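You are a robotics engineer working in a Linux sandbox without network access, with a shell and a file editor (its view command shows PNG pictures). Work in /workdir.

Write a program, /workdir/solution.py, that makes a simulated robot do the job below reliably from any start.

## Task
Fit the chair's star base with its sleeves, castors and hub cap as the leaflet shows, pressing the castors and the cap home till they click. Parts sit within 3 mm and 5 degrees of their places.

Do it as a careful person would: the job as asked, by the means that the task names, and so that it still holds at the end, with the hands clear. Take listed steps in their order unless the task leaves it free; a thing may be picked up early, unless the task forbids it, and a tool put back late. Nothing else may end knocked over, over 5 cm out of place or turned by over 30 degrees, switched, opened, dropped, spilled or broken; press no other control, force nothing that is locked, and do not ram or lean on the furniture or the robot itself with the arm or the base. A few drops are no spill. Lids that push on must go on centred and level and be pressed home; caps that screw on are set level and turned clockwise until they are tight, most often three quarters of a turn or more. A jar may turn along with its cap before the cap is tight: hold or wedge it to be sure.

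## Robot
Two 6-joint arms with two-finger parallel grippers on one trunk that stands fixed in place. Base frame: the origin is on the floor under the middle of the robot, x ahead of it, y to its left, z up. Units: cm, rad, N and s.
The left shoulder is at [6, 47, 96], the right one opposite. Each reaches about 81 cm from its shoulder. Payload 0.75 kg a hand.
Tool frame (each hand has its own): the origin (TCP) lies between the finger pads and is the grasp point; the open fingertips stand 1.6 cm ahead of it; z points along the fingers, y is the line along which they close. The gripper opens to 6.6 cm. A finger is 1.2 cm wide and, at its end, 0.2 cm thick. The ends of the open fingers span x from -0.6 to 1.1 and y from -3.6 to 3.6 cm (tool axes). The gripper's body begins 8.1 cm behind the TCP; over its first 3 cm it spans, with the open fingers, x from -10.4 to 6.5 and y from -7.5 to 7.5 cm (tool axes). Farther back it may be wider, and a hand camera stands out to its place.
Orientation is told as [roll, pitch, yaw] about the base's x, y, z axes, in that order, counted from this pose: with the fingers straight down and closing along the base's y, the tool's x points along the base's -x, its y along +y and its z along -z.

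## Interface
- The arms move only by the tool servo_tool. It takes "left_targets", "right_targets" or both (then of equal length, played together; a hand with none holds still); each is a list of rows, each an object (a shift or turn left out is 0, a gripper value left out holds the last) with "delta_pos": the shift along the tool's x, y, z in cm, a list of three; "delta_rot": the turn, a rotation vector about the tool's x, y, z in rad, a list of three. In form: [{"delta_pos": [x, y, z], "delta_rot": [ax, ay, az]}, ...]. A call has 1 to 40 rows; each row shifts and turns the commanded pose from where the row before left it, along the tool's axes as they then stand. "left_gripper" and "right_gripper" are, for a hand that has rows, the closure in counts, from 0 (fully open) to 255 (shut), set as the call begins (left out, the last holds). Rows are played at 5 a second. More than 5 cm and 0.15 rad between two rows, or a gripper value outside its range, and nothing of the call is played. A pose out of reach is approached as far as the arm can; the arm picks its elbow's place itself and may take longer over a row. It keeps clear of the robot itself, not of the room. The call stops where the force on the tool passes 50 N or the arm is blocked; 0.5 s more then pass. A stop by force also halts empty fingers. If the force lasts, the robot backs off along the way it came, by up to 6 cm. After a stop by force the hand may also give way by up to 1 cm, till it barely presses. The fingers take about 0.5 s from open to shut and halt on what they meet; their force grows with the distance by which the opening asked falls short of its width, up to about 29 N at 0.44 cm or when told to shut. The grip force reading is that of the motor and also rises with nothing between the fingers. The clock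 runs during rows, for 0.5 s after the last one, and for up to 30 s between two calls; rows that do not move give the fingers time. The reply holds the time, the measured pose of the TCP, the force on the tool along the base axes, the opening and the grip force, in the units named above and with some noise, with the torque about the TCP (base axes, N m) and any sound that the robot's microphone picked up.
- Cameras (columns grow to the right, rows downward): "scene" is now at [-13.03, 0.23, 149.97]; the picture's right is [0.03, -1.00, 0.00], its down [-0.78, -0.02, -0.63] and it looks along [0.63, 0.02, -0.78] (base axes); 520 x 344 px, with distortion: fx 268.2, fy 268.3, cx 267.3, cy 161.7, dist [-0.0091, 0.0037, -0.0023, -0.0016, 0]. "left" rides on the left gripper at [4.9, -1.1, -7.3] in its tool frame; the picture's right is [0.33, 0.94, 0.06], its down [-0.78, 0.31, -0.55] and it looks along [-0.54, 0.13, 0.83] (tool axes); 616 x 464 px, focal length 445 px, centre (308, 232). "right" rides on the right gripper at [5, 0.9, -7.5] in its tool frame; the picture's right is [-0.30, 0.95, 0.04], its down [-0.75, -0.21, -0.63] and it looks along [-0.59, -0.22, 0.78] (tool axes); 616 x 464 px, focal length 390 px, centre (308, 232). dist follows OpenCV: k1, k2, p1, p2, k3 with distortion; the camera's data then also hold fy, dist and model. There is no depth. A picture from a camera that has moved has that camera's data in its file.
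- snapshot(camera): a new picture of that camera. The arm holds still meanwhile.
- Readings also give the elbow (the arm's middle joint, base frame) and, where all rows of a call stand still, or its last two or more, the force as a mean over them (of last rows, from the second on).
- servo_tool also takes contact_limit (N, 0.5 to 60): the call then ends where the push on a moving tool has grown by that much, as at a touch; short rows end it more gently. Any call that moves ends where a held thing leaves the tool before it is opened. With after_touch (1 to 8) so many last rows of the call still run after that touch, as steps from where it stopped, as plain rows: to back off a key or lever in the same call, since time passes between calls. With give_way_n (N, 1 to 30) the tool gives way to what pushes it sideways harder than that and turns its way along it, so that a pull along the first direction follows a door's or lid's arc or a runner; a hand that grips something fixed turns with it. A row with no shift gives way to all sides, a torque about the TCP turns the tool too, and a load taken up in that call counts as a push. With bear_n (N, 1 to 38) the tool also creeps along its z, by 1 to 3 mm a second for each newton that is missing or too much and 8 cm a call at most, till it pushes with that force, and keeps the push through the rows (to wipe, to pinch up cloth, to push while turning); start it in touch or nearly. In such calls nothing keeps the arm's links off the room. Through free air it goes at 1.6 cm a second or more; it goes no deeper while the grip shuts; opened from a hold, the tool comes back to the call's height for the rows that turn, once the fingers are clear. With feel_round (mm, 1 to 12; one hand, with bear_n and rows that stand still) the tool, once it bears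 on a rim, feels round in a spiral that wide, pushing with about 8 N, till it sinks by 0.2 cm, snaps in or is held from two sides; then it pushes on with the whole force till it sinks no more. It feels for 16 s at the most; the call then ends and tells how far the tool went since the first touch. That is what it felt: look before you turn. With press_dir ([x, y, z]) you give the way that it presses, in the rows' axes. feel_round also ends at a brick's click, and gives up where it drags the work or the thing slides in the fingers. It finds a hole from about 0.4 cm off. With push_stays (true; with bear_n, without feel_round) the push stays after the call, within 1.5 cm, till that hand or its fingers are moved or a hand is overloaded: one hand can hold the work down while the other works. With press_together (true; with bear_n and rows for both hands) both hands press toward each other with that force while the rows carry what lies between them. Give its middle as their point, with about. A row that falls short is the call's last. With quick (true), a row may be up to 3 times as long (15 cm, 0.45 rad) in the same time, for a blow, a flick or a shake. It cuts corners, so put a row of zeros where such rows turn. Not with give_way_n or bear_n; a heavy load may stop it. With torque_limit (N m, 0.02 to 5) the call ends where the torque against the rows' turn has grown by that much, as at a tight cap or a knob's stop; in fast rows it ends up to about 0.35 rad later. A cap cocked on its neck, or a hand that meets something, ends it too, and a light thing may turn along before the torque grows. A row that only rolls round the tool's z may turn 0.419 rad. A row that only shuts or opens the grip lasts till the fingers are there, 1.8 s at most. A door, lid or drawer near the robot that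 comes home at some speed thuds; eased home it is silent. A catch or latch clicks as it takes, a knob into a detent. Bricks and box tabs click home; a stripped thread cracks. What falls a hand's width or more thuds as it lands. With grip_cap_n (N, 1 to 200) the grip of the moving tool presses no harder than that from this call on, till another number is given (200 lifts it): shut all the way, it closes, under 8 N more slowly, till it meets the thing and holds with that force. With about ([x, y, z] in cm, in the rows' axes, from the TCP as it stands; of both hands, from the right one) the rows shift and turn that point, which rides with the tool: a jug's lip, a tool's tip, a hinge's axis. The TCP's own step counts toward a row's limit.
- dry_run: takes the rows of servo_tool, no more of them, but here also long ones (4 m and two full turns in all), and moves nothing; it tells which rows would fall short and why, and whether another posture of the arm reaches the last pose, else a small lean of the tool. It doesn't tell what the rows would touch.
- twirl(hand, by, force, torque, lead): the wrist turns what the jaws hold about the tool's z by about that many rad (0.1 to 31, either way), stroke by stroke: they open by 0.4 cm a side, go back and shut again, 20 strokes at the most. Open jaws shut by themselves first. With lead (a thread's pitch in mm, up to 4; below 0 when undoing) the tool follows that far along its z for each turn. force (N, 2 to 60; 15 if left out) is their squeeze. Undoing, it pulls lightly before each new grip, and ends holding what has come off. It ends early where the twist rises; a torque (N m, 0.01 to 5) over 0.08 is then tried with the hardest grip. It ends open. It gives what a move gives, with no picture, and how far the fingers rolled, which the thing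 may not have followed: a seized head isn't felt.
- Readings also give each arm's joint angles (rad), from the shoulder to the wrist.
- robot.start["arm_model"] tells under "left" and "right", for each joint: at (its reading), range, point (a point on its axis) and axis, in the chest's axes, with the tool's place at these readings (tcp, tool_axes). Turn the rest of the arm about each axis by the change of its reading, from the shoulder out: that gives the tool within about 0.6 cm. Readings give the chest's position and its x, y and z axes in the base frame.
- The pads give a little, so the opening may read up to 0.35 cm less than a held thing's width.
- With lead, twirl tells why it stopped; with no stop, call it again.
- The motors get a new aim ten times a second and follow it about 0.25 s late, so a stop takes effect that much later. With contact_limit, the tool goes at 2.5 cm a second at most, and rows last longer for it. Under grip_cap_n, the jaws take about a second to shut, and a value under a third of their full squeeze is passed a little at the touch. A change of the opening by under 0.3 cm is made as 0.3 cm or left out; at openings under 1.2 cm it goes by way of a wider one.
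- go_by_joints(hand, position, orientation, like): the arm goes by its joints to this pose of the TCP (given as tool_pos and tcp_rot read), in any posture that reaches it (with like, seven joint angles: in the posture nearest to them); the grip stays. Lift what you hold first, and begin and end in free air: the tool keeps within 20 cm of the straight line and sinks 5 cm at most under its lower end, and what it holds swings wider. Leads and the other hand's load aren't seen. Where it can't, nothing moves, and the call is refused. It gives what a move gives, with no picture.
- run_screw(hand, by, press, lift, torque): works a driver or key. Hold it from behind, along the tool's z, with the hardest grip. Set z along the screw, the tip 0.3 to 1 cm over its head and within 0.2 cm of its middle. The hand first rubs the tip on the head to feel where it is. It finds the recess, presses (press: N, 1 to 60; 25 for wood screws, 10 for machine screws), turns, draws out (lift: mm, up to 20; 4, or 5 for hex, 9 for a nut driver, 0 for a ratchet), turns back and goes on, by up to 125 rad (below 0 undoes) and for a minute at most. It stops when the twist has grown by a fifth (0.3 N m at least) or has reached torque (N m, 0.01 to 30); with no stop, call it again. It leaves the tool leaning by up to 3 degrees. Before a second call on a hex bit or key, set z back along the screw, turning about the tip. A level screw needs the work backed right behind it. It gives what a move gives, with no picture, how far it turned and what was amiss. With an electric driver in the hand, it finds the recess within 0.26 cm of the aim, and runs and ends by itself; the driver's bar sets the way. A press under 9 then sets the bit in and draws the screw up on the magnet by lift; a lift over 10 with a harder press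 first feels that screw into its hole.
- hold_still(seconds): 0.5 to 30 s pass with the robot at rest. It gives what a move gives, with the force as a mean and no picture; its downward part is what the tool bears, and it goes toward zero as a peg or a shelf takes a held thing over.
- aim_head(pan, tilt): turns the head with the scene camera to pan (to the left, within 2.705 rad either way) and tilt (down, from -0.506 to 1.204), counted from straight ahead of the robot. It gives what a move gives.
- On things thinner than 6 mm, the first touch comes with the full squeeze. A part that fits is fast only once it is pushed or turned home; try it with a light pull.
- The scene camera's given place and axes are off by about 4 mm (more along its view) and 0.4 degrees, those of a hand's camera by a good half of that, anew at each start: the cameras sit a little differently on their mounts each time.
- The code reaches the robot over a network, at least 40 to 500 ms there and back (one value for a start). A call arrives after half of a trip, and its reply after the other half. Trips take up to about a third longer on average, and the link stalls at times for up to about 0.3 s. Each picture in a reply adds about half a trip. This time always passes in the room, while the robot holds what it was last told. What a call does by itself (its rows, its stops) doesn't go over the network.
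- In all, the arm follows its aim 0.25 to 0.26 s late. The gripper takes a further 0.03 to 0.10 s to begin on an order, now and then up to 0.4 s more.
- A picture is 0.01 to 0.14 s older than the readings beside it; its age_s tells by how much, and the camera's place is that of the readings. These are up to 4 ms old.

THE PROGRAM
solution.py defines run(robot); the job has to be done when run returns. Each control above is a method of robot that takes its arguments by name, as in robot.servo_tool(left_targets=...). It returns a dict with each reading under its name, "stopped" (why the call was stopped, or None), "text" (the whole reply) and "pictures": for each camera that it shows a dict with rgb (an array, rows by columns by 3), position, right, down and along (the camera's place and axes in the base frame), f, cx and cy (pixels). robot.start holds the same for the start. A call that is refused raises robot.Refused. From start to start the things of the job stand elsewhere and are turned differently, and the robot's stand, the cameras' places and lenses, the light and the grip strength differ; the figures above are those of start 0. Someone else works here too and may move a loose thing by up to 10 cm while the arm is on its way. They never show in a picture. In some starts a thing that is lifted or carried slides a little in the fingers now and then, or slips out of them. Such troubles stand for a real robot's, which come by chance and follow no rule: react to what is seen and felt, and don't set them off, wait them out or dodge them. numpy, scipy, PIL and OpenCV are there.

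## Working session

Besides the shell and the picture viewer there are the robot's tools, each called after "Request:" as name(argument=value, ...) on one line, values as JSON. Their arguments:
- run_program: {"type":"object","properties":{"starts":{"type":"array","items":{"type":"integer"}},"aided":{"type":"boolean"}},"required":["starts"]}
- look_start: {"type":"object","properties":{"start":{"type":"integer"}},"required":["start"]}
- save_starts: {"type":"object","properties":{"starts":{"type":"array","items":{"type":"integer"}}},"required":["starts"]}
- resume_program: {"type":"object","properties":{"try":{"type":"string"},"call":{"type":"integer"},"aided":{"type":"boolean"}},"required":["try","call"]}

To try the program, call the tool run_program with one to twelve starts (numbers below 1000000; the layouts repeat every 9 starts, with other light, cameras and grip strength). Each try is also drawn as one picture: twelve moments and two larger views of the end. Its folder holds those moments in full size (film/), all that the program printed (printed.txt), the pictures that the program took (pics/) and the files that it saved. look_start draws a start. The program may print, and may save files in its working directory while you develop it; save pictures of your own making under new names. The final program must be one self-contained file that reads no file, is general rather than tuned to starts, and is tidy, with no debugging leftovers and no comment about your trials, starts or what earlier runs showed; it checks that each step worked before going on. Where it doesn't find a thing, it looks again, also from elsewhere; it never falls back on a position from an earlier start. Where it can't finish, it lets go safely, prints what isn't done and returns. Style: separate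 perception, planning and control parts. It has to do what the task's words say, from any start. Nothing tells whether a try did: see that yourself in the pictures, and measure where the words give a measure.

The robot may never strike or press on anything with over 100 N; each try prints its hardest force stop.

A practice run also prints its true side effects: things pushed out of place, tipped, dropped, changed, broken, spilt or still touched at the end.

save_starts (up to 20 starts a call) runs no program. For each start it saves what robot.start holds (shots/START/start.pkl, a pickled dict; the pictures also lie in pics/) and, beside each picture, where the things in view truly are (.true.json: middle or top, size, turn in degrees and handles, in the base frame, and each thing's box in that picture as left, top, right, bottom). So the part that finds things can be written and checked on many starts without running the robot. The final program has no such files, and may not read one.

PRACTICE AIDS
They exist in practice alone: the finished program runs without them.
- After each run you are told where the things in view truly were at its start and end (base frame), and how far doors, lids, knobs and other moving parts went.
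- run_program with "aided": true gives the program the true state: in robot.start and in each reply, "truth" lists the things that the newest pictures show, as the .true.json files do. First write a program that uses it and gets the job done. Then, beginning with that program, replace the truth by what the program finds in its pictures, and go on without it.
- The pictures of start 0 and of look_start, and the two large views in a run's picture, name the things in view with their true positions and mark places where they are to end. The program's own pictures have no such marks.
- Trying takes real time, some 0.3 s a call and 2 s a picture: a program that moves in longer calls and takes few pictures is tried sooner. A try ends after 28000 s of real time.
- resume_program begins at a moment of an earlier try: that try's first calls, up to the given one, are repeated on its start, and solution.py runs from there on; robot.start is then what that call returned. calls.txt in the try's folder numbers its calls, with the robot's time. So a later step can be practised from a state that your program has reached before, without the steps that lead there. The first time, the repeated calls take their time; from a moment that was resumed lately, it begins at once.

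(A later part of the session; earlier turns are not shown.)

```bash
cd /workdir && cat src/60_control.py src/50_planning.py
```

```text
# ======================================================================================
# Control: moving the soft arms to true poses
# ======================================================================================

STIFFNESS = np.array([43.0, 265.0, 227.0, 10.0, 37.0, 10.4])    # N m / rad
DEAD_BAND = np.array([3.0, 21.0, 8.5, 3.2, 5.0, 4.3]) * 1e-3  # how far each joint trails its aim


def read_pose(reply, side):
    return pose(reply[side + "_tool_pos"], Rotation.from_euler("xyz", reply[side + "_tcp_rot"]).as_matrix()) @ DOWN


def closure(gap):
    """The gripper's count for an opening."""
    return int(np.clip(round(255 * (1 - gap / OPEN_GAP)), 0, 255))


class Arm:
    """One arm's readings and the pose that its motors aim at."""

    def __init__(self, side, start):
        self.side = side
        self.linkage = Linkage(start["arm_model"][side], start["chest position"])
        self.aim, self.aim_known = read_pose(start, side), False
        self.trim, self.way, self.push = np.zeros(6), np.zeros(6), 0.0
        self.read(start)

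    def read(self, reply):
        self.q = self.linkage.solve(read_pose(reply, self.side))
        self.gap = reply[self.side + "_finger_gap"]
        self.force = np.array(reply.get(self.side + "_mean force", reply[self.side + "_wrist_force"]), float)

    def lead(self, q):
        """What must be added to the joints' aim against their sag and friction."""
        sag = np.array([0, 0.046 * self.linkage.overhang(q), 0.0065, 0, 0, 0])
        return self.way * DEAD_BAND - sag + self.trim

    def aims_for(self, course, push=0.0):
        """The aims that take the joints through a list of angles, while the downward push grows to a force."""
        aims, last = [], self.q
        for q, force in zip(course, np.linspace(self.push, push, len(course) + 1)[1:]):
            self.way = np.clip(0.7 * self.way + (q - last) / 0.004, -1, 1)
            aims.append(self.linkage.forward(q + self.lead(q) + force * self.linkage.levers(q, FINGERTIP) / STIFFNESS))
            last = q
        self.push = push
        return aims


class Rig:
    """The robot, commanded in true poses."""

    def __init__(self, robot):
        self.robot = robot
        self.arms = {side: Arm(side, robot.start) for side in SIDES}
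        self.world = World(robot.start, {side: arm.linkage for side, arm in self.arms.items()})
        self.planner, self.clicks = Planner(self.world), 0

    def joints(self):
        return {side: arm.q for side, arm in self.arms.items()}

    def tool(self, side):
        return self.world.tool(side, self.arms[side].q)

    def readings_for(self, side, tool):
        """The joint readings at which the tool truly has a pose."""
        q = self.arms[side].linkage.solve(tool)
        return q - self.world.joint_errors(side, q)

    def call(self, control, **arguments):
        try:
            reply = getattr(self.robot, control)(**arguments)
        except self.robot.Refused as refusal:
            raise Trouble(f"{control} was refused: {refusal}") from None
        for side, arm in self.arms.items():
            before = arm.q
            arm.read(reply)
            self.world.note_motion(side, arm.q - before)
        self.clicks += any(sound in str(reply.get("heard")) for sound in ("snap", "click"))
        return reply

    def look(self, camera):
        picture = self.robot.snapshot(camera=camera)["pictures"][camera]
        if camera in SIDES:
            arm = self.arms[camera]
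            arm.q = arm.linkage.solve(camera_pose(picture) @ inverse(self.world.mounts[camera]))
        return View(camera, picture, self.joints(), {side: arm.gap for side, arm in self.arms.items()})

    def play(self, aims, rest=2, gap=None, **options):
        """Send lists of aims, of equal length, for one or both hands; then rest for some rows."""
        courses = {side: [self.arms[side].aim] + course for side, course in aims.items()}
        steps = np.array([[step_between(*pair) for pair in zip(course, course[1:])] for course in courses.values()])
        rows = {side: [] for side in aims}
        for column in steps.swapaxes(0, 1):
            parts = int(1 + max(np.linalg.norm(column[:, :3], axis=1).max() / 4.8, np.linalg.norm(column[:, 3:], axis=1).max() / 0.145))
            for side, step in zip(aims, column):
                for i in range(parts):
                    part = step_between(nudge(step * i / parts), nudge(step * (i + 1) / parts))
                    rows[side].append({"delta_pos": part[:3].tolist(), "delta_rot": part[3:].tolist()})
        for side, course in courses.items():
            rows[side] += [{}] * rest
            self.arms[side].aim = course[-1]
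            if gap is not None:
                options[side + "_gripper"] = closure(gap)
        for first in range(0, max(map(len, rows.values())), 40):
            reply = self.call("servo_tool", **options, **{side + "_targets": rows[side][first:first + 40] for side in rows})
            if reply["stopped"] or "out of reach" in reply["text"]:
                for arm in (self.arms[side] for side in rows):
                    arm.aim, arm.aim_known, arm.push = arm.linkage.forward(arm.q + arm.lead(arm.q)), False, 0.0
                break
        return reply

    def follow(self, paths, push=0.0, **options):
        """Take one or both tools through lists of true poses."""
        return self.play({side: self.arms[side].aims_for([self.readings_for(side, tool) for tool in path], push)
                          for side, path in paths.items()}, **options)

    def glide(self, side, goal, stride=1.0, **options):
        return self.follow({side: line(self.tool(side), goal, stride)}, **options)

    def lower(self, side, goal, **options):
        """Glide through free air, and trim the moves that follow by what this one misses."""
        self.glide(side, goal, 0.7, **options)
        self.arms[side].trim += 0.6 * np.clip(self.readings_for(side, goal) - self.arms[side].q, -0.02, 0.02)

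    def lift(self, side, height, **options):
        return self.glide(side, self.planner.within_reach(side, shift(z=height) @ self.tool(side)), **options)

    def travel(self, side, goal, hanging=FINGERTIP[2], **options):
        self.renew_aim(side)
        self.arms[side].trim = np.zeros(6)
        return self.follow({side: self.planner.route(side, self.tool(side), goal, hanging)}, **options)

    def park(self, side):
        self.travel(side, self.planner.parking(side))

    def grip(self, side, gap, **options):
        return self.play({side: []}, gap=gap, **options)

    def renew_aim(self, side):
        """After a stop the motors' aim is not known: set it outright.  The hand must be in free air."""
        arm = self.arms[side]
        if not arm.aim_known:
            arm.trim, arm.way = np.zeros(6), np.zeros(6)
            aim = arm.linkage.forward(arm.q + arm.lead(arm.q))
            self.call("go_by_joints", hand=side, position=aim[:3, 3].tolist(), like=arm.linkage.as_read(arm.q),
                      orientation=Rotation.from_matrix((aim @ DOWN)[:3, :3]).as_euler("xyz").tolist())
            arm.aim, arm.aim_known = aim, True


# ======================================================================================
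# Planning
# ======================================================================================

REACH = 58.3          # from shoulder to wrist, with some bend left in the elbow
HEADROOM = 13.5       # above the table, clear of a base that has its castors
ROBOT_FRONT = 21.0    # the robot's platform ends here

Seat = namedtuple("Seat", "kind name point")    # the point is in the base's frame
Grasp = namedtuple("Grasp", "hold yaw")         # the tool in the part's frame; the hand's yaw at the seat


def leg_seat(kind, leg):
    height = SOCKET_TOP + BEVEL + SLEEVE_TOP * (kind is CASTOR)
    return Seat(kind, f"{kind.name} of leg {leg % 5 + 1}", moved(turn(z=leg * LEG_STEP), [LEG_LENGTH, 0, height]))


HUB_SEAT = Seat(CAP, "hub cap", np.array([0, 0, HUB_TOP + BEVEL]))


def outward(side):
    return 1 if side == "left" else -1


def hand_points(gap):
    """Points on the outside of the fingers and of the gripper's body, in the tool's frame."""
    fingers = [(x, side * (gap / 2 + y), FINGERTIP[2] - back) for back in (0, 1, 2, 3.5, 5, 7) for side in (1, -1)
               for x in (-0.36 * back, 1.1 + 0.18 * back) for y in (0, 0.2 + 0.42 * back)]
    return np.array(fingers + list(product(np.linspace(-10.4, 6.5, 6), np.linspace(-7.5, 7.5, 7), (-8.1, -11.1))))


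class Planner:
    """Chooses poses and paths for the hands from what is known of the world."""

    def __init__(self, world):
        self.world = world

    def bearing(self, side, point):
        return heading(point - self.world.linkages[side].shoulder)

    def stretch(self, side, tool):
        return np.linalg.norm(self.world.linkages[side].wrist(tool))

    def seat_point(self, seat):
        return moved(self.world.where(self.world.base), self.world.sized(seat.point))

    def opening(self, kind):
        return min(self.world.size * kind.width + 2.0, OPEN_GAP)

    def parking(self, side):
        return hand_pose([28, 42 * outward(side), self.world.table + 28])

    def within_reach(self, side, tool):
        """The pose, drawn toward the shoulder if it is too far from it."""
        wrist = self.world.linkages[side].wrist(tool)
        excess = max(np.hypot(*wrist[:2]) - np.sqrt(REACH**2 - wrist[2]**2), 0)
        return shift(*(-excess * unit(wrist[:2]))) @ tool

    def facing(self, side, target, distance, tool):
        """A tool's pose, shifted so that its camera looks at the target from a distance."""
        return self.within_reach(side, pose(target - moved(tool @ self.world.mount(side), [0, 0, distance])) @ tool)

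    def viewpoint(self, side, target, distance, swing=0.0, tilt=0.0):
        return self.facing(side, target, distance, hand_pose(target, self.bearing(side, target) + swing, tilt))

    def route(self, side, start, goal, hanging):
        """Up, across and down, so that what hangs below the tool passes over all that is on the table."""
        linkage, level = self.world.linkages[side], self.world.table + HEADROOM + hanging
        first, second = (self.within_reach(side, shift(z=max(level - end[2, 3], 0)) @ end) for end in (start, goal))
        joints = linkage.solve(first), linkage.solve(second)
        count = len(line(first, second)) + 1
        across = [self.within_reach(side, pose(position, linkage.forward(q)[:3, :3])) for position, q in
                  zip(np.linspace(first[:3, 3], second[:3, 3], count), np.linspace(*joints, count))]
        return line(start, first, 2.0) + across[1:] + line(second, goal, 2.0)

    def awkwardness(self, side, tool, gap, ignored=None):
        """A cost for working at a pose: infinite if the arm cannot, high where the hand has little room."""
        world, linkage = self.world, self.world.linkages[side]
        q, stretch = linkage.solve(tool), max(self.stretch(side, tool), self.stretch(side, shift(z=4) @ tool))
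        points = moved(tool, hand_points(gap))
        if (stretch > REACH or q[4] < 0.25 or (q < linkage.limits[:, 0] + 0.15).any()
                or (q > linkage.limits[:, 1] - 0.15).any() or points[:, 2].min() < world.table + 0.2
                or ((points[:, 0] < ROBOT_FRONT) & (points[:, 2] < linkage.shoulder[2] - 12.5)).any()):
            return np.inf
        room = min([world.room_at(points, ignored)] + [holder.distance(points) for holder in world.holders])
        return 2 * max(0.5 - room, 0) + 0.1 * abs(q[5]) + 0.1 * abs(q[3]) + 0.08 * max(stretch + 2 - REACH, 0)

    def grasp(self, side, part, seat):
        """How to hold a part so that the hand can both take it and bring it home."""
        world, kind, point = self.world, part.kind, self.seat_point(seat)
        frame, gap, options = world.where(part), self.opening(kind), []
        for tilt in np.arange(0.1, 0.86, 0.05):
            holds = [hand_pose(world.sized(kind.grip), spin, tilt) @ pose(-FINGERTIP)
                     for spin in np.linspace(0, 2 * np.pi, 24 if kind.is_round else 2, endpoint=False)]
            yaws = self.bearing(side, point) + np.arange(-3, 4) * 0.35
            taking = [self.awkwardness(side, frame @ hold, gap, part) for hold in holds]
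            fitting = [self.awkwardness(side, pose(point) @ turn(z=yaw) @ holds[0], gap, world.base) for yaw in yaws]
            cost = min(taking) + min(fitting) + abs(tilt - kind.tilt)
            options.append((cost, Grasp(holds[np.argmin(taking)], yaws[np.argmin(fitting)])))
        cost, grasp = min(options, key=lambda option: option[0])
        if np.isinf(cost):
            raise Trouble(f"the {side} hand cannot reach both the {kind.name} and its seat")
        return grasp

    def placing(self, part, point, yaw):
        """The tool's pose at which the part that it holds stands upright at a point."""
        local = self.world.local(part)
        up = local[:3, 2]
        across = unit(np.array([0, 1, 0]) - up * up[1])
        return pose(point) @ turn(z=yaw) @ inverse(pose(local[:3, 3], np.c_[np.cross(across, up), across, up]))

    def socket_hold(self, leg, tilt):
        """The tool that grips a leg's socket from outside, in the base's frame."""
        return turn(z=leg * LEG_STEP) @ hand_pose(self.world.sized(BASE.grip), np.pi, tilt) @ pose(-FINGERTIP)

    def working_pose(self):
        """Where the base, its first leg toward the robot, is easiest to reach; close to where it lies."""
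        world, hub = self.world, self.world.middle(self.world.base)
        others = [world.middle(thing) for thing in world.things if thing.carrier is None and thing is not world.base]
        room = min([BASE.radius * world.size + 7.5] + [apart(hub, other) for other in others])
        holds = [("left", -1), ("left", 0), ("right", 0), ("right", 1)]

        def strain(frame):
            stretches = [self.stretch(side, frame @ self.socket_hold(leg, 0.45)) for side, leg in holds]
            stretches += [apart(frame[:3, 3], world.linkages[self.hand_for(cap)].shoulder) - 10 for cap in world.loose(CAP)]
            return np.logaddexp.reduce(stretches + [52]) + 0.2 * apart(frame[:3, 3], hub) + abs(frame[1, 0])

        places = [hub + [x, y, 0] for x, y in product(range(-3, 1), range(-4, 5)) if np.hypot(x, y) < 4.5]
        return min((pose(place) @ turn(z=np.pi + bias) for place in places for bias in np.linspace(-0.35, 0.35, 15)
                    if all(apart(place, other) >= room for other in others)), key=strain)

    def hand_for(self, part):
        return "left" if self.world.middle(part)[1] > self.world.middle(self.world.base)[1] else "right"

    def turning_hold(self, side, leg, course):
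        """The hold on a leg's socket that a hand can keep while the base runs through a course."""
        def strain(tilt):
            tools = [frame @ self.socket_hold(leg, tilt) for frame in course[::4] + course[-1:]]
            return (min(max(self.awkwardness(side, tool, OPEN_GAP, self.world.base) for tool in tools), 10) + tilt
                    + max(max(self.stretch(side, tool) for tool in tools) - REACH, 0))

        return self.socket_hold(leg, min(np.arange(0.1, 0.8, 0.05), key=strain))
```

```bash
cd /workdir && cat src/10_geometry.py src/20_shapes.py
```

```text
"""Fit a chair's star base with its five sleeves, five castors and hub cap.

The parts go on in the leaflet's order.  Both hands turn the base on the table to bring
each leg within reach.  Lengths are in cm, angles in rad; a pose is a 4 x 4 matrix.
"""
from collections import namedtuple
from copy import copy
from dataclasses import dataclass
from itertools import product

import cv2
import numpy as np
from scipy.spatial import ConvexHull
from scipy.spatial.transform import Rotation

SIDES = ("left", "right")
OPEN_GAP = 6.6


class Trouble(Exception):
    """A step did not work."""


# ======================================================================================
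# Geometry
# ======================================================================================

DOWN = np.diag([-1.0, 1.0, -1.0, 1.0])  # the tool with its fingers straight down


def pose(position=(0, 0, 0), rotation=None):
    result = np.eye(4)
    result[:3, 3] = position
    if rotation is not None:
        result[:3, :3] = rotation
    return result


def shift(x=0.0, y=0.0, z=0.0):
    return pose((x, y, z))


def turn(x=0.0, y=0.0, z=0.0):
    """The pose that turns by a rotation vector."""
    return pose(rotation=cv2.Rodrigues(np.array([x, y, z], float))[0])


def nudge(step):
    """The pose of a shift and a rotation vector, given as six numbers."""
    return pose(step[:3], cv2.Rodrigues(np.array(step[3:], float))[0])


def hand_pose(position, yaw=0.0, tilt=0.0):
    """A tool that faces along yaw, its fingers tilted forward from straight down."""
    return pose(position) @ turn(z=yaw) @ turn(y=-tilt) @ DOWN


def scaled(frame, factor):
    return pose(frame[:3, 3] * factor, frame[:3, :3])


def inverse(frame):
    return pose(-frame[:3, 3] @ frame[:3, :3], frame[:3, :3].T)


def step_between(first, second):
    """The shift and rotation vector, in the axes of first, that lead to second."""
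    change = inverse(first) @ second
    return np.r_[change[:3, 3], Rotation.from_matrix(change[:3, :3]).as_rotvec()]


def moved(frame, points):
    return np.asarray(points, float) @ frame[:3, :3].T + frame[:3, 3]


def unit(vectors):
    return vectors / np.maximum(np.linalg.norm(vectors, axis=-1, keepdims=True), 1e-9)


def wrapped(angle):
    return (angle + np.pi) % (2 * np.pi) - np.pi


def heading(vector):
    return np.arctan2(vector[1], vector[0])


def apart(first, second):
    """The distance between two points as seen from above."""
    return np.hypot(first[0] - second[0], first[1] - second[1])


def lean(frame):
    """The angle between a pose's z and the vertical."""
    return np.arccos(np.clip(frame[2, 2], -1, 1))


def line(first, second, stride=3.0, swing=0.12):
    """Evenly spaced poses that lead from first (left out) to second."""
    step = step_between(first, second)
    count = int(np.ceil(max(np.linalg.norm(step[:3]) / stride, np.linalg.norm(step[3:]) / swing, 1)))
    return [first @ nudge(step * (i + 1) / count) for i in range(count)]


class Linkage:
    """Kinematics of one arm: waist, shoulder, elbow, forearm roll, wrist pitch, wrist roll."""

    JOINTS = [0, 1, 3, 4, 5, 6]
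    NEUTRAL_AXES = np.eye(3)[[2, 1, 1, 2, 1, 2]]

    def __init__(self, model, chest):
        points, axes = np.array(model["point"]), np.array(model["axis"])
        back, neutral, self.signs = np.eye(4), [], np.ones(6)
        for i, j in enumerate(self.JOINTS):
            neutral.append(moved(back, points[j]))
            self.signs[i] = np.sign(back[:3, :3] @ axes[j] @ self.NEUTRAL_AXES[i])
            back = back @ pose(points[j]) @ turn(*(-model["at"][j] * axes[j])) @ pose(-points[j])
        self.shoulder = np.round(chest, 1) + points[1]
        self.upper = (neutral[2] - neutral[1]) * [1, 0, 1]
        self.fore = np.linalg.norm(points[5] - points[3])
        self.hand = np.linalg.norm(model["tcp"] - points[5])
        self.limits = np.sort(np.array(model["range"])[self.JOINTS] * self.signs[:, None], axis=1)

    def frames(self, q):
        """The frames at the six joints and at the tool."""
        links = (self.shoulder, (0, 0, 0), self.upper, (0, 0, self.fore), (0, 0, 0), (0, 0, 0))
        chain, frame = [], np.eye(4)
        for link, axis, angle in zip(links, self.NEUTRAL_AXES, q):
            frame = frame @ pose(link, cv2.Rodrigues(axis * angle)[0])
            chain.append(frame)
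        return chain + [frame @ shift(z=self.hand)]

    def forward(self, q):
        return self.frames(q)[-1]

    def levers(self, q, point):
        """The joints' torques (N m) for each newton that a point of the tool pushes down with."""
        *joints, tool = self.frames(q)
        return np.array([np.cross(moved(tool, point) - frame[:3, 3], frame[:3, :3] @ axis)[2] / 100
                         for frame, axis in zip(joints, self.NEUTRAL_AXES)])

    def wrist(self, tool):
        """From the shoulder to the wrist."""
        return tool[:3, 3] - self.hand * tool[:3, 2] - self.shoulder

    def solve(self, tool):
        """The joint angles, elbow up, that put the tool at a pose."""
        wrist, upper = self.wrist(tool), np.linalg.norm(self.upper)
        crank = np.arctan2(self.upper[0], self.upper[2])
        bend = np.arccos(np.clip((wrist @ wrist - upper**2 - self.fore**2) / (2 * upper * self.fore), -1, 1))
        rise = np.arctan2(self.fore * np.sin(bend), upper + self.fore * np.cos(bend))
        waist, elbow = heading(wrist), bend + crank
        shoulder = np.arctan2(np.hypot(*wrist[:2]), wrist[2]) - rise - crank
        rest = (turn(z=waist) @ turn(y=shoulder + elbow)).T @ tool
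        return np.array([waist, shoulder, elbow, heading(rest[:, 2]), lean(rest),
                         np.arctan2(rest[2, 1], -rest[2, 0])])

    def overhang(self, q):
        """How far, in m, the wrist stands out from the shoulder; the arm sags with it."""
        return (self.upper[0] * np.cos(q[1]) + self.upper[2] * np.sin(q[1])
                + self.fore * np.sin(q[1] + q[2])) / 100

    def as_read(self, q):
        """Joint angles in the form that the robot uses."""
        return np.insert(q * self.signs, 2, 0.0).tolist()


# ======================================================================================
# The shapes of the parts, at their nominal size
# ======================================================================================

# An edge's tone tells whether its inside is the paler side, the darker side or either.
PALE, DARK, EITHER = range(3)
TONE_MIXES = np.array([[0.0, 0.0, 1.0], [-0.8, -0.2, 0.0]], np.float32)


class Piece:
    """A convex solid, or a flat face seen from one side.  Its outline is looked for if it has a tone."""

    def __init__(self, corners, tone=None, facing=None):
        self.corners, self.tone, self.facing = np.array(corners, float), tone, facing
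        self.middle = (self.corners.min(0) + self.corners.max(0)) / 2
        self.radius = np.linalg.norm(self.corners - self.middle, axis=1).max()
        if facing is None:
            self.walls = np.unique(ConvexHull(self.corners).equations.round(5), axis=0)

    def placed(self, frame):
        facing = None if self.facing is None else frame[:3, :3] @ self.facing
        return Piece(moved(frame, self.corners), self.tone, facing)

    def distance(self, points):
        """About how far the nearest of some points is from this solid; below zero inside."""
        return (points @ self.walls[:, :3].T + self.walls[:, 3]).max(1).min()

    def hides(self, eye, points, margin):
        """Which points lie in or behind this solid, grown by a margin, as seen from the eye."""
        rays = points - eye
        hidden = np.linalg.norm(np.cross(unit(rays), self.middle - eye), axis=1) < self.radius + margin
        if hidden.any():
            room = margin - self.walls[:, :3] @ eye - self.walls[:, 3]
            rate = rays[hidden] @ self.walls[:, :3].T + 1e-12
            enter = np.where(rate < 0, room / rate, 0).max(1)
            leave = np.where(rate > 0, room / rate, 1).min(1)
            hidden[hidden] = enter < np.minimum(leave, 1)
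        return hidden


def circle(radius, height, count=48):
    angles = np.arange(count) * 2 * np.pi / count
    return np.c_[radius * np.cos(angles), radius * np.sin(angles), np.full(count, height)]


def lathed(profile, tone=None):
    """A solid about z through (radius, height) pairs."""
    return Piece(np.vstack([circle(*ring) for ring in profile]), tone)


def disc(radius, height, tone, side=1):
    return Piece(circle(radius, height), tone, np.array([0, 0, side], float))


def placed(shape, frame):
    return [piece.placed(frame) for piece in shape]


def solids(shape):
    return [piece for piece in shape if piece.facing is None]


# The base has its origin on the table under the hub and its first leg along x.
LEG_STEP = 2 * np.pi / 5
LEG_LENGTH, LEG_TOP, SOCKET_TOP, HUB_TOP, BEVEL = 24.0, 2.83, 3.99, 5.1, 0.18


def leg_half_width(radius):
    return 2.489 - 0.0462 * radius


def base_shape():
    edge = np.array([[r, side * leg_half_width(r), LEG_TOP] for r in np.linspace(3.2, 22.9, 11) for side in (1, -1)])
    socket = [lathed([(1.85, 0), (1.85, SOCKET_TOP)]), disc(1.85, SOCKET_TOP, PALE), disc(0.805, SOCKET_TOP, DARK)]
    leg = [Piece(edge, PALE, np.array([0, 0, 1.0])), Piece(np.vstack([edge, edge * [1, 1, 0]]))]
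    leg += placed(socket, shift(LEG_LENGTH))
    hub = [lathed([(4.116, 0), (4.116, HUB_TOP)]), disc(4.116, HUB_TOP, PALE), disc(2.403, HUB_TOP, DARK)]
    return hub + [piece for i in range(5) for piece in placed(leg, turn(z=i * LEG_STEP))]


# A part has its origin on its axis, in the face that it rests on when it is home.
SLEEVE_TOP = 0.85
AXLE = np.array([1.5, 0.0, 3.43])


def sleeve_shape():
    return [lathed([(1.174, 0), (1.174, 0.755), (1.15, 0.78)], PALE), disc(0.553, 0.78, DARK),
            lathed([(0.7, -2.15), (0.8, -2.0), (0.8, 0.1)], PALE)]


def castor_shape():
    wheel = [lathed([(2.443, 0.917), (2.443, 2.02), (2.112, 2.197)], EITHER), disc(1.746, 2.215, DARK)]
    profile = [(1.476, 4.82), (3.36, 4.12), (3.4, 2.2), (1.5, 1.0), (-0.9, 1.0), (-0.9, 3.15)]
    housing = [(x, y, z) for x, z in profile for y in (-0.573, 0.573)]
    body = [Piece(housing), Piece(housing[:4], EITHER, np.array([0.35, 0, 0.94])),
            lathed([(1.0, 0.137), (1.0, 2.2)], EITHER), lathed([(1.05, 1.8), (1.05, 2.3)]),
            lathed([(0.35, -2.3), (0.55, -2.05), (0.55, 0.2)])]
    return body + [piece for side in (1, -1) for piece in placed(wheel, pose(AXLE) @ turn(side * np.pi / 2))]


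def cap_shape():
    return [lathed([(2.817, 0), (2.817, 0.97), (2.547, 1.245), (1.2, 1.418)], DARK), disc(2.817, 0.97, EITHER),
            lathed([(2.225, -0.773), (2.368, -0.63), (2.368, 0.1)])]


def all_round(rests, count, arc=2 * np.pi):
    return [turn(z=i * arc / count) @ rest for rest in rests for i in range(count)]


@dataclass(frozen=True, eq=False)
class Kind:
    name: str
    count: int
    shape: list
    rests: list                 # the poses in which it stands ready, from the table's top
    radius: float
    middle: tuple = (0, 0, 0)
    foot: float = 0.0           # how deep it goes into its seat
    grip: tuple = (0, 0, 0)     # where the fingertips hold it
    width: float = 0.0          # its width there
    crown: tuple = (0, 0, 0)    # where a fingertip can bear on it from above
    tilt: float = 0.1           # the hand's tilt at which its camera sees enough of it
    is_round: bool = False
    clicks: bool = False


RACK_TOP, BLOCK_TOP = 1.18, 3.0
BASE = Kind("base", 1, base_shape(), all_round([pose()], 28, LEG_STEP), 25.9, grip=(LEG_LENGTH, 0, 2.0), width=3.7)
SLEEVE = Kind("sleeve", 5, sleeve_shape(), [shift(z=2.15 + RACK_TOP), shift(z=2.15)], 1.2, middle=(0, 0, 0.4),
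              foot=2.15, grip=(0, 0, 0.0), width=2.3, crown=(0, 0.8, SLEEVE_TOP), is_round=True)
CASTOR = Kind("castor", 5, castor_shape(), all_round([shift(z=BLOCK_TOP) @ turn(y=0.07)], 24), 3.0, middle=AXLE,
              foot=2.3, grip=(0.7, 0, 2.75), width=4.5, crown=(1.1, 1.4, 5.85), tilt=0.3, clicks=True)
CAP = Kind("cap", 1, cap_shape(), [shift(z=0.773)], 2.85, middle=(0, 0, 0.5),
           foot=0.773, grip=(0, 0, 0.1), width=5.6, crown=(0, 0.6, 1.42), is_round=True, clicks=True)

FINGERTIP = np.array([0.5, 0.0, 1.6])  # midway between the fingers' ends, in the tool's frame


def fingers_shape(gap):
    """Both fingers, in the tool's frame."""
    finger = np.array([[0.03, -0.13, 1.32], [1.11, -0.12, 1.33], [-2.23, 0.49, -5.0], [2.25, 2.81, -5.0],
                       [0.95, 0.1, 1.34], [-2.0, 2.8, -5.0], [2.0, 0.5, -5.0]])
    return [Piece((finger + [0, gap / 2, 0]) * [1, side, 1], DARK) for side in (1, -1)]
```

```bash
cd /workdir && cat src/30_vision.py src/35_belief.py
```

```text
# ======================================================================================
# Perception: matching shapes to the edges in a picture
# ======================================================================================

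Outline = namedtuple("Outline", "points pixels normals tones")
Match = namedtuple("Match", "step information support count")


def camera_pose(picture):
    axes = np.array([picture["right"], picture["down"], picture["along"]]).T
    return pose(picture["position"], Rotation.from_matrix(axes).as_matrix())


class View:
    """A picture with its lens, and the arms' joint angles and finger gaps when it was taken."""

    def __init__(self, camera, picture, joints, gaps):
        self.camera, self.joints, self.gaps, self.told = camera, joints, gaps, camera_pose(picture)
        self.focal = np.array([picture["f"], picture.get("fy", picture["f"])])
        self.centre = np.array([picture["cx"], picture["cy"]]) - 0.5
        self.distortion = picture.get("dist")
        self.rgb = cv2.GaussianBlur(np.asarray(picture["rgb"], np.float32), (0, 0), 0.8)
        self.size = np.array(self.rgb.shape[1::-1])
        self.clear = np.zeros(self.rgb.shape[:2], np.uint8)
        self.clear[3:-3, 3:-3] = 1
        self._slopes = {}

    def project(self, points):
        """The pixels of points in the camera's frame."""
        flat = points[..., :2] / np.maximum(points[..., 2:], 0.2)
        if self.distortion is not None:
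            k1, k2, p1, p2, k3 = self.distortion
            square = np.minimum((flat**2).sum(-1, keepdims=True), 4.0)
            radial = 1 + square * (k1 + square * (k2 + square * k3))
            flat = flat * (radial + 2 * (flat @ [p2, p1])[..., None]) + square * [p2, p1]
        return flat * self.focal + self.centre

    def cells(self, pixels):
        cell = np.clip(np.rint(pixels), 0, self.size - 1).astype(int)
        return cell[..., 1], cell[..., 0]

    def shows(self, pixels):
        return self.clear[self.cells(pixels)] > 0

    def without(self, shape, frame):
        """This view less the part of it that a shape covers."""
        view = copy(self)
        view.clear, view._slopes = self.clear.copy(), {}
        for piece in shape:
            hull = cv2.convexHull(np.rint(self.project(moved(frame, piece.corners))).astype(np.int32))
            cv2.fillConvexPoly(view.clear, hull, 0)
            cv2.polylines(view.clear, [hull], True, 0, 12)
        return view

    def slopes(self, blur):
        """For each tone the outward normal of the edge at each pixel, with faint and strong edges made more alike."""
        if blur not in self._slopes:
            down, right = np.gradient(cv2.GaussianBlur(self.rgb, (0, 0), blur), axis=(0, 1))
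            fall = -(right + 1j * down)
            tones = np.dstack([fall @ TONE_MIXES.T, np.sqrt((fall**2).sum(-1))])
            tones *= self.clear[..., None] / (np.abs(tones) + 7.0 / blur)
            tones[..., EITHER] *= tones[..., EITHER] / (np.abs(tones[..., EITHER]) + 1e-6)
            self._slopes[blur] = tones
        return self._slopes[blur]

    def edges_near(self, outline, reach):
        """Along each normal: how far off the best edge lies, and its strength."""
        offsets = np.arange(-reach - 1, reach + 1.01, 0.5)
        sideways = outline.normals[:, ::-1] * [1, -1]
        spots = outline.pixels[:, None] + offsets[:, None] * outline.normals[:, None]
        profile = np.mean([cv2.remap(self.rgb, np.float32(spots + aside * sideways[:, None]), None, cv2.INTER_LINEAR,
                                     borderMode=cv2.BORDER_REPLICATE) for aside in (-1.2, 0.0, 1.2)], axis=0)
        fall = profile[:, :-2] - profile[:, 2:]
        fall = np.dstack([fall @ TONE_MIXES.T, 0.8 * np.linalg.norm(fall, axis=-1)])[np.arange(len(fall)), :, outline.tones]
        before, here, after, offsets = fall[:, :-2], fall[:, 1:-1], fall[:, 2:], offsets[2:-2]
        peaks = np.where((here >= before) & (here >= after), np.maximum(here, 0), 0)
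        best = np.arange(len(peaks)), (np.sqrt(peaks) * np.exp(-0.5 * (offsets / reach)**2)).argmax(1)
        bend = np.minimum(before[best] - 2 * here[best] + after[best], -1e-6)
        return offsets[best[1]] + np.clip(0.25 * (before[best] - after[best]) / bend, -0.25, 0.25), peaks[best]


def piece_outline(view, piece, frame, spacing):
    """Points round a piece's silhouette (in its own frame) and their outward normals in the picture."""
    corners = piece.corners[moved(frame, piece.corners)[:, 2] > 1.0]
    if len(corners) < 3:
        return np.zeros((0, 3)), np.zeros((0, 2))
    seen = moved(frame, corners)
    pixels = view.project(seen)
    start = cv2.convexHull(pixels.astype(np.float32), returnPoints=False)[:, 0]
    end = np.roll(start, -1)
    sides = pixels[end] - pixels[start]
    marks = np.r_[0, np.cumsum(np.linalg.norm(sides, axis=1))]
    count = int(np.clip(marks[-1] / spacing, 10, 600))
    along = np.interp((np.arange(count) + 0.5) * marks[-1] / count, marks, np.arange(len(marks)))
    side = np.minimum(along.astype(int), len(start) - 1)
    near, far = (1 + side - along) / seen[start[side], 2], (along - side) / seen[end[side], 2]
    share = (far / (near + far))[:, None]
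    normals = unit(sides[side][:, ::-1] * [1, -1])
    normals *= np.sign(((pixels[start[side]] - pixels[start].mean(0)) * normals).sum(1))[:, None]
    return corners[start[side]] * (1 - share) + corners[end[side]] * share, normals


def whole_outline(view, shape, frame, spacing=5.0):
    """The edges that a shape at a pose (camera frame) turns to the camera."""
    eye = inverse(frame)[:3, 3]
    pieces = [piece for piece in shape if piece.tone is not None
              and (piece.facing is None or piece.facing @ unit(eye - piece.middle) > 0.12)]
    traced = [piece_outline(view, piece, frame, spacing) for piece in pieces]
    points = np.vstack([np.zeros((0, 3))] + [trace[0] for trace in traced])
    normals = np.vstack([np.zeros((0, 2))] + [trace[1] for trace in traced])
    tones = np.array([piece.tone for piece, trace in zip(pieces, traced) for _ in trace[0]], int)
    keep = np.ones(len(points), bool)
    for piece in solids(shape):
        keep[keep] = ~piece.hides(eye, points[keep], -0.02)
    return Outline(points[keep], view.project(moved(frame, points[keep])), normals[keep], tones[keep])


def outline_of(view, shape, frame, screens=(), spacing=5.0):
    """The edges that a picture would show of a shape.  Screens are (shape, pose) that may hide it."""
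    outline = whole_outline(view, shape, frame, spacing)
    keep = view.shows(outline.pixels)
    for other, other_frame in screens:
        back = inverse(other_frame)
        theirs = moved(back @ frame, outline.points)
        for piece in solids(other):
            keep[keep] = ~piece.hides(back[:3, 3], theirs[keep], 0.08)
    return Outline(*(field[keep] for field in outline))


def likeness(view, outline, trials, blur):
    """How well an outline meets the picture's edges, for many trial places (camera frame) of its points."""
    normals = outline.normals @ [1, -1j]
    rows, columns = view.cells(view.project(trials))
    return (view.slopes(blur)[rows, columns, outline.tones] @ normals**(1 + (outline.tones == EITHER))).real / len(normals)


def thinned(outline, count):
    return Outline(*(field[::len(outline.points) // count + 1] for field in outline))


def rough_step(view, outline, frame, doubt):
    """Search the poses that the doubt (a covariance) allows, from coarse to fine."""
    chance = np.random.default_rng(0)
    outline, spread = thinned(outline, 160), np.linalg.cholesky(doubt)
    coarsest = float(np.clip(np.rint(np.ptp(outline.pixels, axis=0).max() / 50), 1, 4))
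    best = np.zeros((1, 6))
    for width, count, blur in ((1.3, 4000, coarsest), (0.4, 1500, coarsest), (0.2, 1000, min(coarsest, 2.0)),
                               (0.08, 800, min(coarsest, 2.0))):
        draws = best[chance.integers(len(best), size=count)] + width * chance.normal(size=(count, 6)) @ spread.T
        draws = np.vstack([best, draws])
        oddness = (np.linalg.solve(spread, draws.T)**2).sum(0)
        trials = outline.points @ Rotation.from_rotvec(-draws[:, 3:]).as_matrix() + draws[:, None, :3]
        best = draws[np.argsort(0.002 * oddness - likeness(view, outline, moved(frame, trials), blur))[:12]]
    return best[0]


def match(view, shape, frame, doubt, screens=()):
    """Fit a shape to the picture's edges, starting from a pose (camera frame) with a covariance."""
    nothing = Match(np.zeros(6), np.zeros((6, 6)), 0.0, 0)
    outline = outline_of(view, shape, frame, screens)
    if len(outline.points) < 12:
        return nothing
    step = rough_step(view, outline, frame, doubt)
    prior = np.linalg.inv(doubt)
    spacing = float(np.clip(len(outline.points) / 60, 2.5, 6))
    for reach in (6.0, 4.0, 3.0, 2.0, 2.0):
        here = frame @ nudge(step)
        outline = outline_of(view, shape, here, screens, spacing)
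        if len(outline.points) < 12:
            return nothing
        offsets, strength = view.edges_near(outline, reach)
        rates = np.array([((view.project(moved(frame @ nudge(step + probe), outline.points)) - outline.pixels)
                           * outline.normals).sum(1) / 1e-4 for probe in 1e-4 * np.eye(6)]).T
        change = np.zeros(6)
        for _ in range(5):
            misses = offsets - rates @ change
            weights = np.clip(strength - 1.0, 0, 3) / 3 / (1 + (misses * 4 / reach)**2) * (2 / reach)**2
            swelling = rates.T @ weights  # blur may move all edges outward alike
            information = rates.T @ (rates * weights[:, None]) - np.outer(swelling, swelling) / (weights.sum() + 25)
            pull = rates.T @ (weights * offsets) - swelling * (weights @ offsets) / (weights.sum() + 25)
            change = np.linalg.solve(information + prior, pull - prior @ step)
        step = step + change
    met = (np.abs(offsets - rates @ change) < 1.3) & (strength > 1.5)
    return Match(step, information, met.mean(), len(met))


def likely_poses(view, kind, rests, ground, radius):
    """Poses on the ground (a pose in the camera's frame), within a radius, where a kind may be; best first."""
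    tile = float(np.clip(3 * kind.radius, 9, 2 * radius))
    ticks = tile * np.arange(-np.rint(radius / tile), np.rint(radius / tile) + 1)
    found = []
    for x, y in product(ticks, ticks):
        corners = moved(ground @ shift(x, y, rests[0][2, 3]), circle(0.45 * tile, 0, 6))
        if np.hypot(x, y) > radius + tile / 2 or not view.shows(view.project(corners)).any():
            continue
        pixel = max(corners[:, 2].mean(), 12) / view.focal[0]
        blur = float(np.clip(np.rint(kind.radius / pixel / 12), 2, 3))
        offsets = np.arange(-tile / 2, tile / 2, blur * pixel)
        grid = np.dstack(np.meshgrid(offsets, offsets, 0)).reshape(-1, 3)
        for rest in rests:
            frame = ground @ shift(x, y) @ rest
            outline = thinned(whole_outline(view, kind.shape, frame), 80)
            if len(outline.points) < 12:
                continue
            scores = likeness(view, outline, moved(frame, outline.points) + (grid @ ground[:3, :3].T)[:, None], blur)
            tops = cv2.dilate(scores.reshape(len(offsets), -1), np.ones((9, 9))).ravel()
            found += [(scores[i], pose(grid[i] + [x, y, 0]) @ rest) for i in np.flatnonzero(scores >= np.maximum(tops, 0.2))]
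    best = []
    for _, frame in sorted(found, key=lambda entry: -entry[0]):
        if all(apart(moved(frame, kind.middle), moved(other, kind.middle)) > 1.3 * kind.radius for other in best):
            best.append(frame)
    return best


# ======================================================================================
# Perception: what is known of the robot's errors and the things' poses
# ======================================================================================

class Belief:
    """A Kalman filter over named groups of numbers."""

    def __init__(self):
        self.mean, self.cov, self.slots = np.zeros(0), np.zeros((0, 0)), {}

    def __getitem__(self, name):
        return self.mean[self.slots[name]]

    def reset(self, name, spread, mean=0.0):
        """Start a group afresh, unrelated to the others."""
        if name not in self.slots:
            self.slots[name] = np.arange(len(spread)) + len(self.mean)
            self.mean, self.cov = np.pad(self.mean, (0, len(spread))), np.pad(self.cov, (0, len(spread)))
        self.fade(name, 0.0, spread)
        self.mean[self.slots[name]] = mean

    def widen(self, name, spread):
        self.cov[self.slots[name], self.slots[name]] += np.square(spread)

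    def fade(self, name, kept, spread):
        """Let a group drift back toward zero mean and its full spread."""
        slot = self.slots[name]
        self.mean[slot] *= kept
        self.cov[slot] *= kept
        self.cov[:, slot] *= kept
        self.widen(name, np.sqrt(1 - kept**2) * np.asarray(spread))

    def linearise(self, function, names):
        """A pose that depends on some groups, and its rates of change with all numbers."""
        value, rates = function(), np.zeros((6, len(self.mean)))
        for index in np.concatenate([self.slots[name] for name in names]):
            self.mean[index] += 1e-5
            rates[:, index] = step_between(value, function()) / 1e-5
            self.mean[index] -= 1e-5
        return value, rates

    def absorb(self, rates, doubt, found):
        """Take in a match that was made under the given doubt."""
        gain = self.cov @ rates.T @ np.linalg.inv(doubt)
        self.mean += gain @ found.step
        self.cov -= gain @ (doubt - np.linalg.inv(np.linalg.inv(doubt) + found.information)) @ gain.T
        self.cov = (self.cov + self.cov.T) / 2


class Thing:
    """The base or a part.  Its carrier is None (the table), a hand's side or the base."""

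    def __init__(self, kind):
        self.kind, self.carrier, self.anchor = kind, None, np.eye(4)


class World:
    """The true poses of the tools, cameras and things, as far as the pictures have shown them."""

    OFFSETS = [0.02, 0.02, 0.025, 0.045, 0.045, 0.06, 0.015]  # each joint's zero, and the shoulder's sag
    WOBBLE = [0.0008, 0.001, 0.0012, 0.0015, 0.0015, 0.002]   # play that changes with the posture
    MOUNT = [0.2, 0.2, 0.3, 0.003, 0.003, 0.003]
    SAG = 0.01

    def __init__(self, start, linkages):
        self.linkages, self.belief = linkages, Belief()
        self.base, self.things, self.holders = Thing(BASE), [], []
        self.mounts = {side: inverse(read_pose(start, side)) @ camera_pose(start["pictures"][side]) for side in SIDES}
        self.belief.reset("size", [0.035], 1.0)
        self.belief.reset("table", [1.5], linkages["left"].shoulder[2] - 22.0)
        self.belief.reset("scene", [0.4, 0.4, 0.8, 0.007, 0.007, 0.007])
        for side in SIDES:
            self.belief.reset(("offsets", side), self.OFFSETS)
            self.belief.reset(("wobble", side), self.WOBBLE)
            self.belief.reset(("mount", side), self.MOUNT)

    @property
    def size(self):
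        """The parts' size against their nominal one."""
        return self.belief["size"][0]

    @property
    def table(self):
        return self.belief["table"][0]

    def sized(self, point):
        return self.size * np.array(point, float)

    def joint_errors(self, side, q):
        """True joint angles less the ones that are read."""
        offsets = self.belief["offsets", side]
        errors = offsets[:6] + self.belief["wobble", side]
        errors[1] += (self.SAG + offsets[6]) * self.linkages[side].overhang(q)
        return errors

    def tool(self, side, q):
        return self.linkages[side].forward(q + self.joint_errors(side, q))

    def note_motion(self, side, change):
        self.belief.fade(("wobble", side), 0.98 * np.exp(-np.abs(change).max() / 0.4), self.WOBBLE)
        self.belief.widen(("offsets", side), np.full(7, 0.0006 * np.sqrt(np.abs(change).max())))

    def mount(self, side):
        return self.mounts[side] @ nudge(self.belief["mount", side])

    def camera(self, view):
        if view.camera == "scene":
            return view.told @ nudge(self.belief["scene"])
        return self.tool(view.camera, view.joints[view.camera]) @ self.mount(view.camera)

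    def carrier_pose(self, carrier, joints=None):
        if carrier is None:
            return shift(z=self.table)
        return self.tool(carrier, joints[carrier]) if carrier in SIDES else self.where(carrier)

    def local(self, thing):
        """A thing's pose on its carrier."""
        step = self.belief[thing]
        middle = pose(thing.anchor[:3, 3] + step[:3], (turn(*step[3:]) @ thing.anchor)[:3, :3])
        return middle @ pose(-self.sized(thing.kind.middle))

    def where(self, thing, joints=None):
        return self.carrier_pose(thing.carrier, joints) @ self.local(thing)

    def middle(self, thing):
        return moved(self.where(thing), self.sized(thing.kind.middle))

    def loose(self, kind):
        return [thing for thing in self.things if thing.kind is kind and thing.carrier is None]

    def missing(self, kind):
        return kind.count - sum(thing.kind is kind for thing in self.things)

    def put(self, thing, carrier, local, spread):
        """Set a thing's pose on a carrier; the spread is about its middle, in the carrier's axes."""
        thing.carrier, thing.anchor = carrier, local @ pose(self.sized(thing.kind.middle))
        self.belief.reset(thing, spread)
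        if thing not in self.things:
            self.things.append(thing)

    def forget(self, thing):
        self.things.remove(thing)

    def nominal(self, frame):
        """A pose in the camera's frame, scaled so that a part of nominal size looks the same."""
        return scaled(frame, 1 / self.size)

    def seen_at(self, thing, view):
        return self.nominal(inverse(self.camera(view)) @ self.where(thing, view.joints))

    def screens(self, view, thing):
        """What may hide a thing in a view."""
        screens = [(other.kind.shape, self.seen_at(other, view)) for other in self.things if other is not thing]
        for side in SIDES:
            tool = inverse(self.camera(view)) @ self.tool(side, view.joints[side])
            screens.append((fingers_shape(view.gaps[side] / self.size), self.nominal(tool)))
        return screens

    def beyond_fingers(self, view):
        if view.camera == "scene":
            return view
        return view.without(fingers_shape(view.gaps[view.camera]), inverse(self.mount(view.camera)))

    def see_fingers(self, view):
        """Correct a hand camera's place on its hand by the fingers' outline."""
        frame, rates = self.belief.linearise(lambda: inverse(self.mount(view.camera)), [("mount", view.camera)])
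        doubt = rates @ self.belief.cov @ rates.T + np.diag([0.03, 0.03, 0.05, 1e-3, 1e-3, 1e-3])**2
        found = match(view, fingers_shape(view.gaps[view.camera]), frame, doubt)
        if found.support > 0.5:
            self.belief.absorb(rates, doubt, found)
        return found.support > 0.5

    def see(self, thing, view, enough=0.6):
        """Look for a thing where it is believed to be; if it is there, correct the belief."""
        names = ["size", "table", "scene", thing] + [thing.carrier] * isinstance(thing.carrier, Thing)
        names += product(("offsets", "wobble", "mount"), {view.camera, thing.carrier} & set(SIDES))
        frame, rates = self.belief.linearise(lambda: self.seen_at(thing, view), names)
        doubt = rates @ self.belief.cov @ rates.T + np.diag([0.012] * 3 + [0.01 / thing.kind.radius] * 3)**2
        free = view if thing.carrier == view.camera else self.beyond_fingers(view)
        found = match(free, thing.kind.shape, frame, doubt, self.screens(view, thing))
        if found.support < enough or found.count < 35:
            return False
        self.belief.absorb(rates, doubt, found)
        return True

    def sightings(self, kind, view, rests, centre, radius):
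        """Poses near a point of the table where a picture may show a thing of this kind."""
        ground = shift(centre[0], centre[1], self.table)
        seen = self.nominal(inverse(self.camera(view)) @ ground)
        return [ground @ scaled(frame, self.size)
                for frame in likely_poses(self.beyond_fingers(view), kind, rests, seen, radius)]

    def discover_base(self, view, centre, radius):
        """Search a picture for the base.  Its legs keep their numbers; the first starts out toward the robot."""
        first_leg = heading(self.where(self.base)[:, 0]) if self.base in self.things else np.pi
        for frame in self.sightings(BASE, view, BASE.rests, centre, radius)[:1]:
            legs_on = np.rint(wrapped(first_leg - heading(frame[:, 0])) / LEG_STEP)
            self.put(self.base, None, shift(z=-self.table) @ frame @ turn(z=legs_on * LEG_STEP), [2, 2, 0, 0, 0, 0.04])
            return self.see(self.base, view, 0.5)
        return False

    def discover_parts(self, kind, view, rests, centre, radius):
        """Search a picture for parts of a kind that are not known yet."""
        part = Thing(kind)
        for frame in self.sightings(kind, view, rests, centre, radius)[:8]:
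            if self.missing(kind) and self.room_at([moved(frame, self.sized(kind.middle))]) > 0.3 * kind.radius:
                self.put(part, None, shift(z=-self.table) @ frame, [0.5, 0.5, 0.5, 0.01, 0.01, 0.12 * (not kind.is_round)])
                if self.see(part, view, 0.75):
                    part = Thing(kind)
                else:
                    self.forget(part)

    def note_rack(self):
        """Mark the room that the sleeves' rack and its pegs may take up."""
        places = [self.middle(sleeve) * [1, 1, 0] for sleeve in self.loose(SLEEVE)]
        if places:
            self.holders.append(Piece(np.vstack([place + circle(3.8, self.table + z, 12) for place in places for z in (-2, 2.3)])))

    def room_at(self, points, ignored=None):
        """About how far some points keep from the things that no hand holds."""
        return self.size * min((piece.distance(moved(inverse(frame), points) / self.size)
                                for thing in self.things if thing is not ignored and thing.carrier not in SIDES
                                for frame in [self.where(thing)] for piece in solids(thing.kind.shape)), default=np.inf)
```

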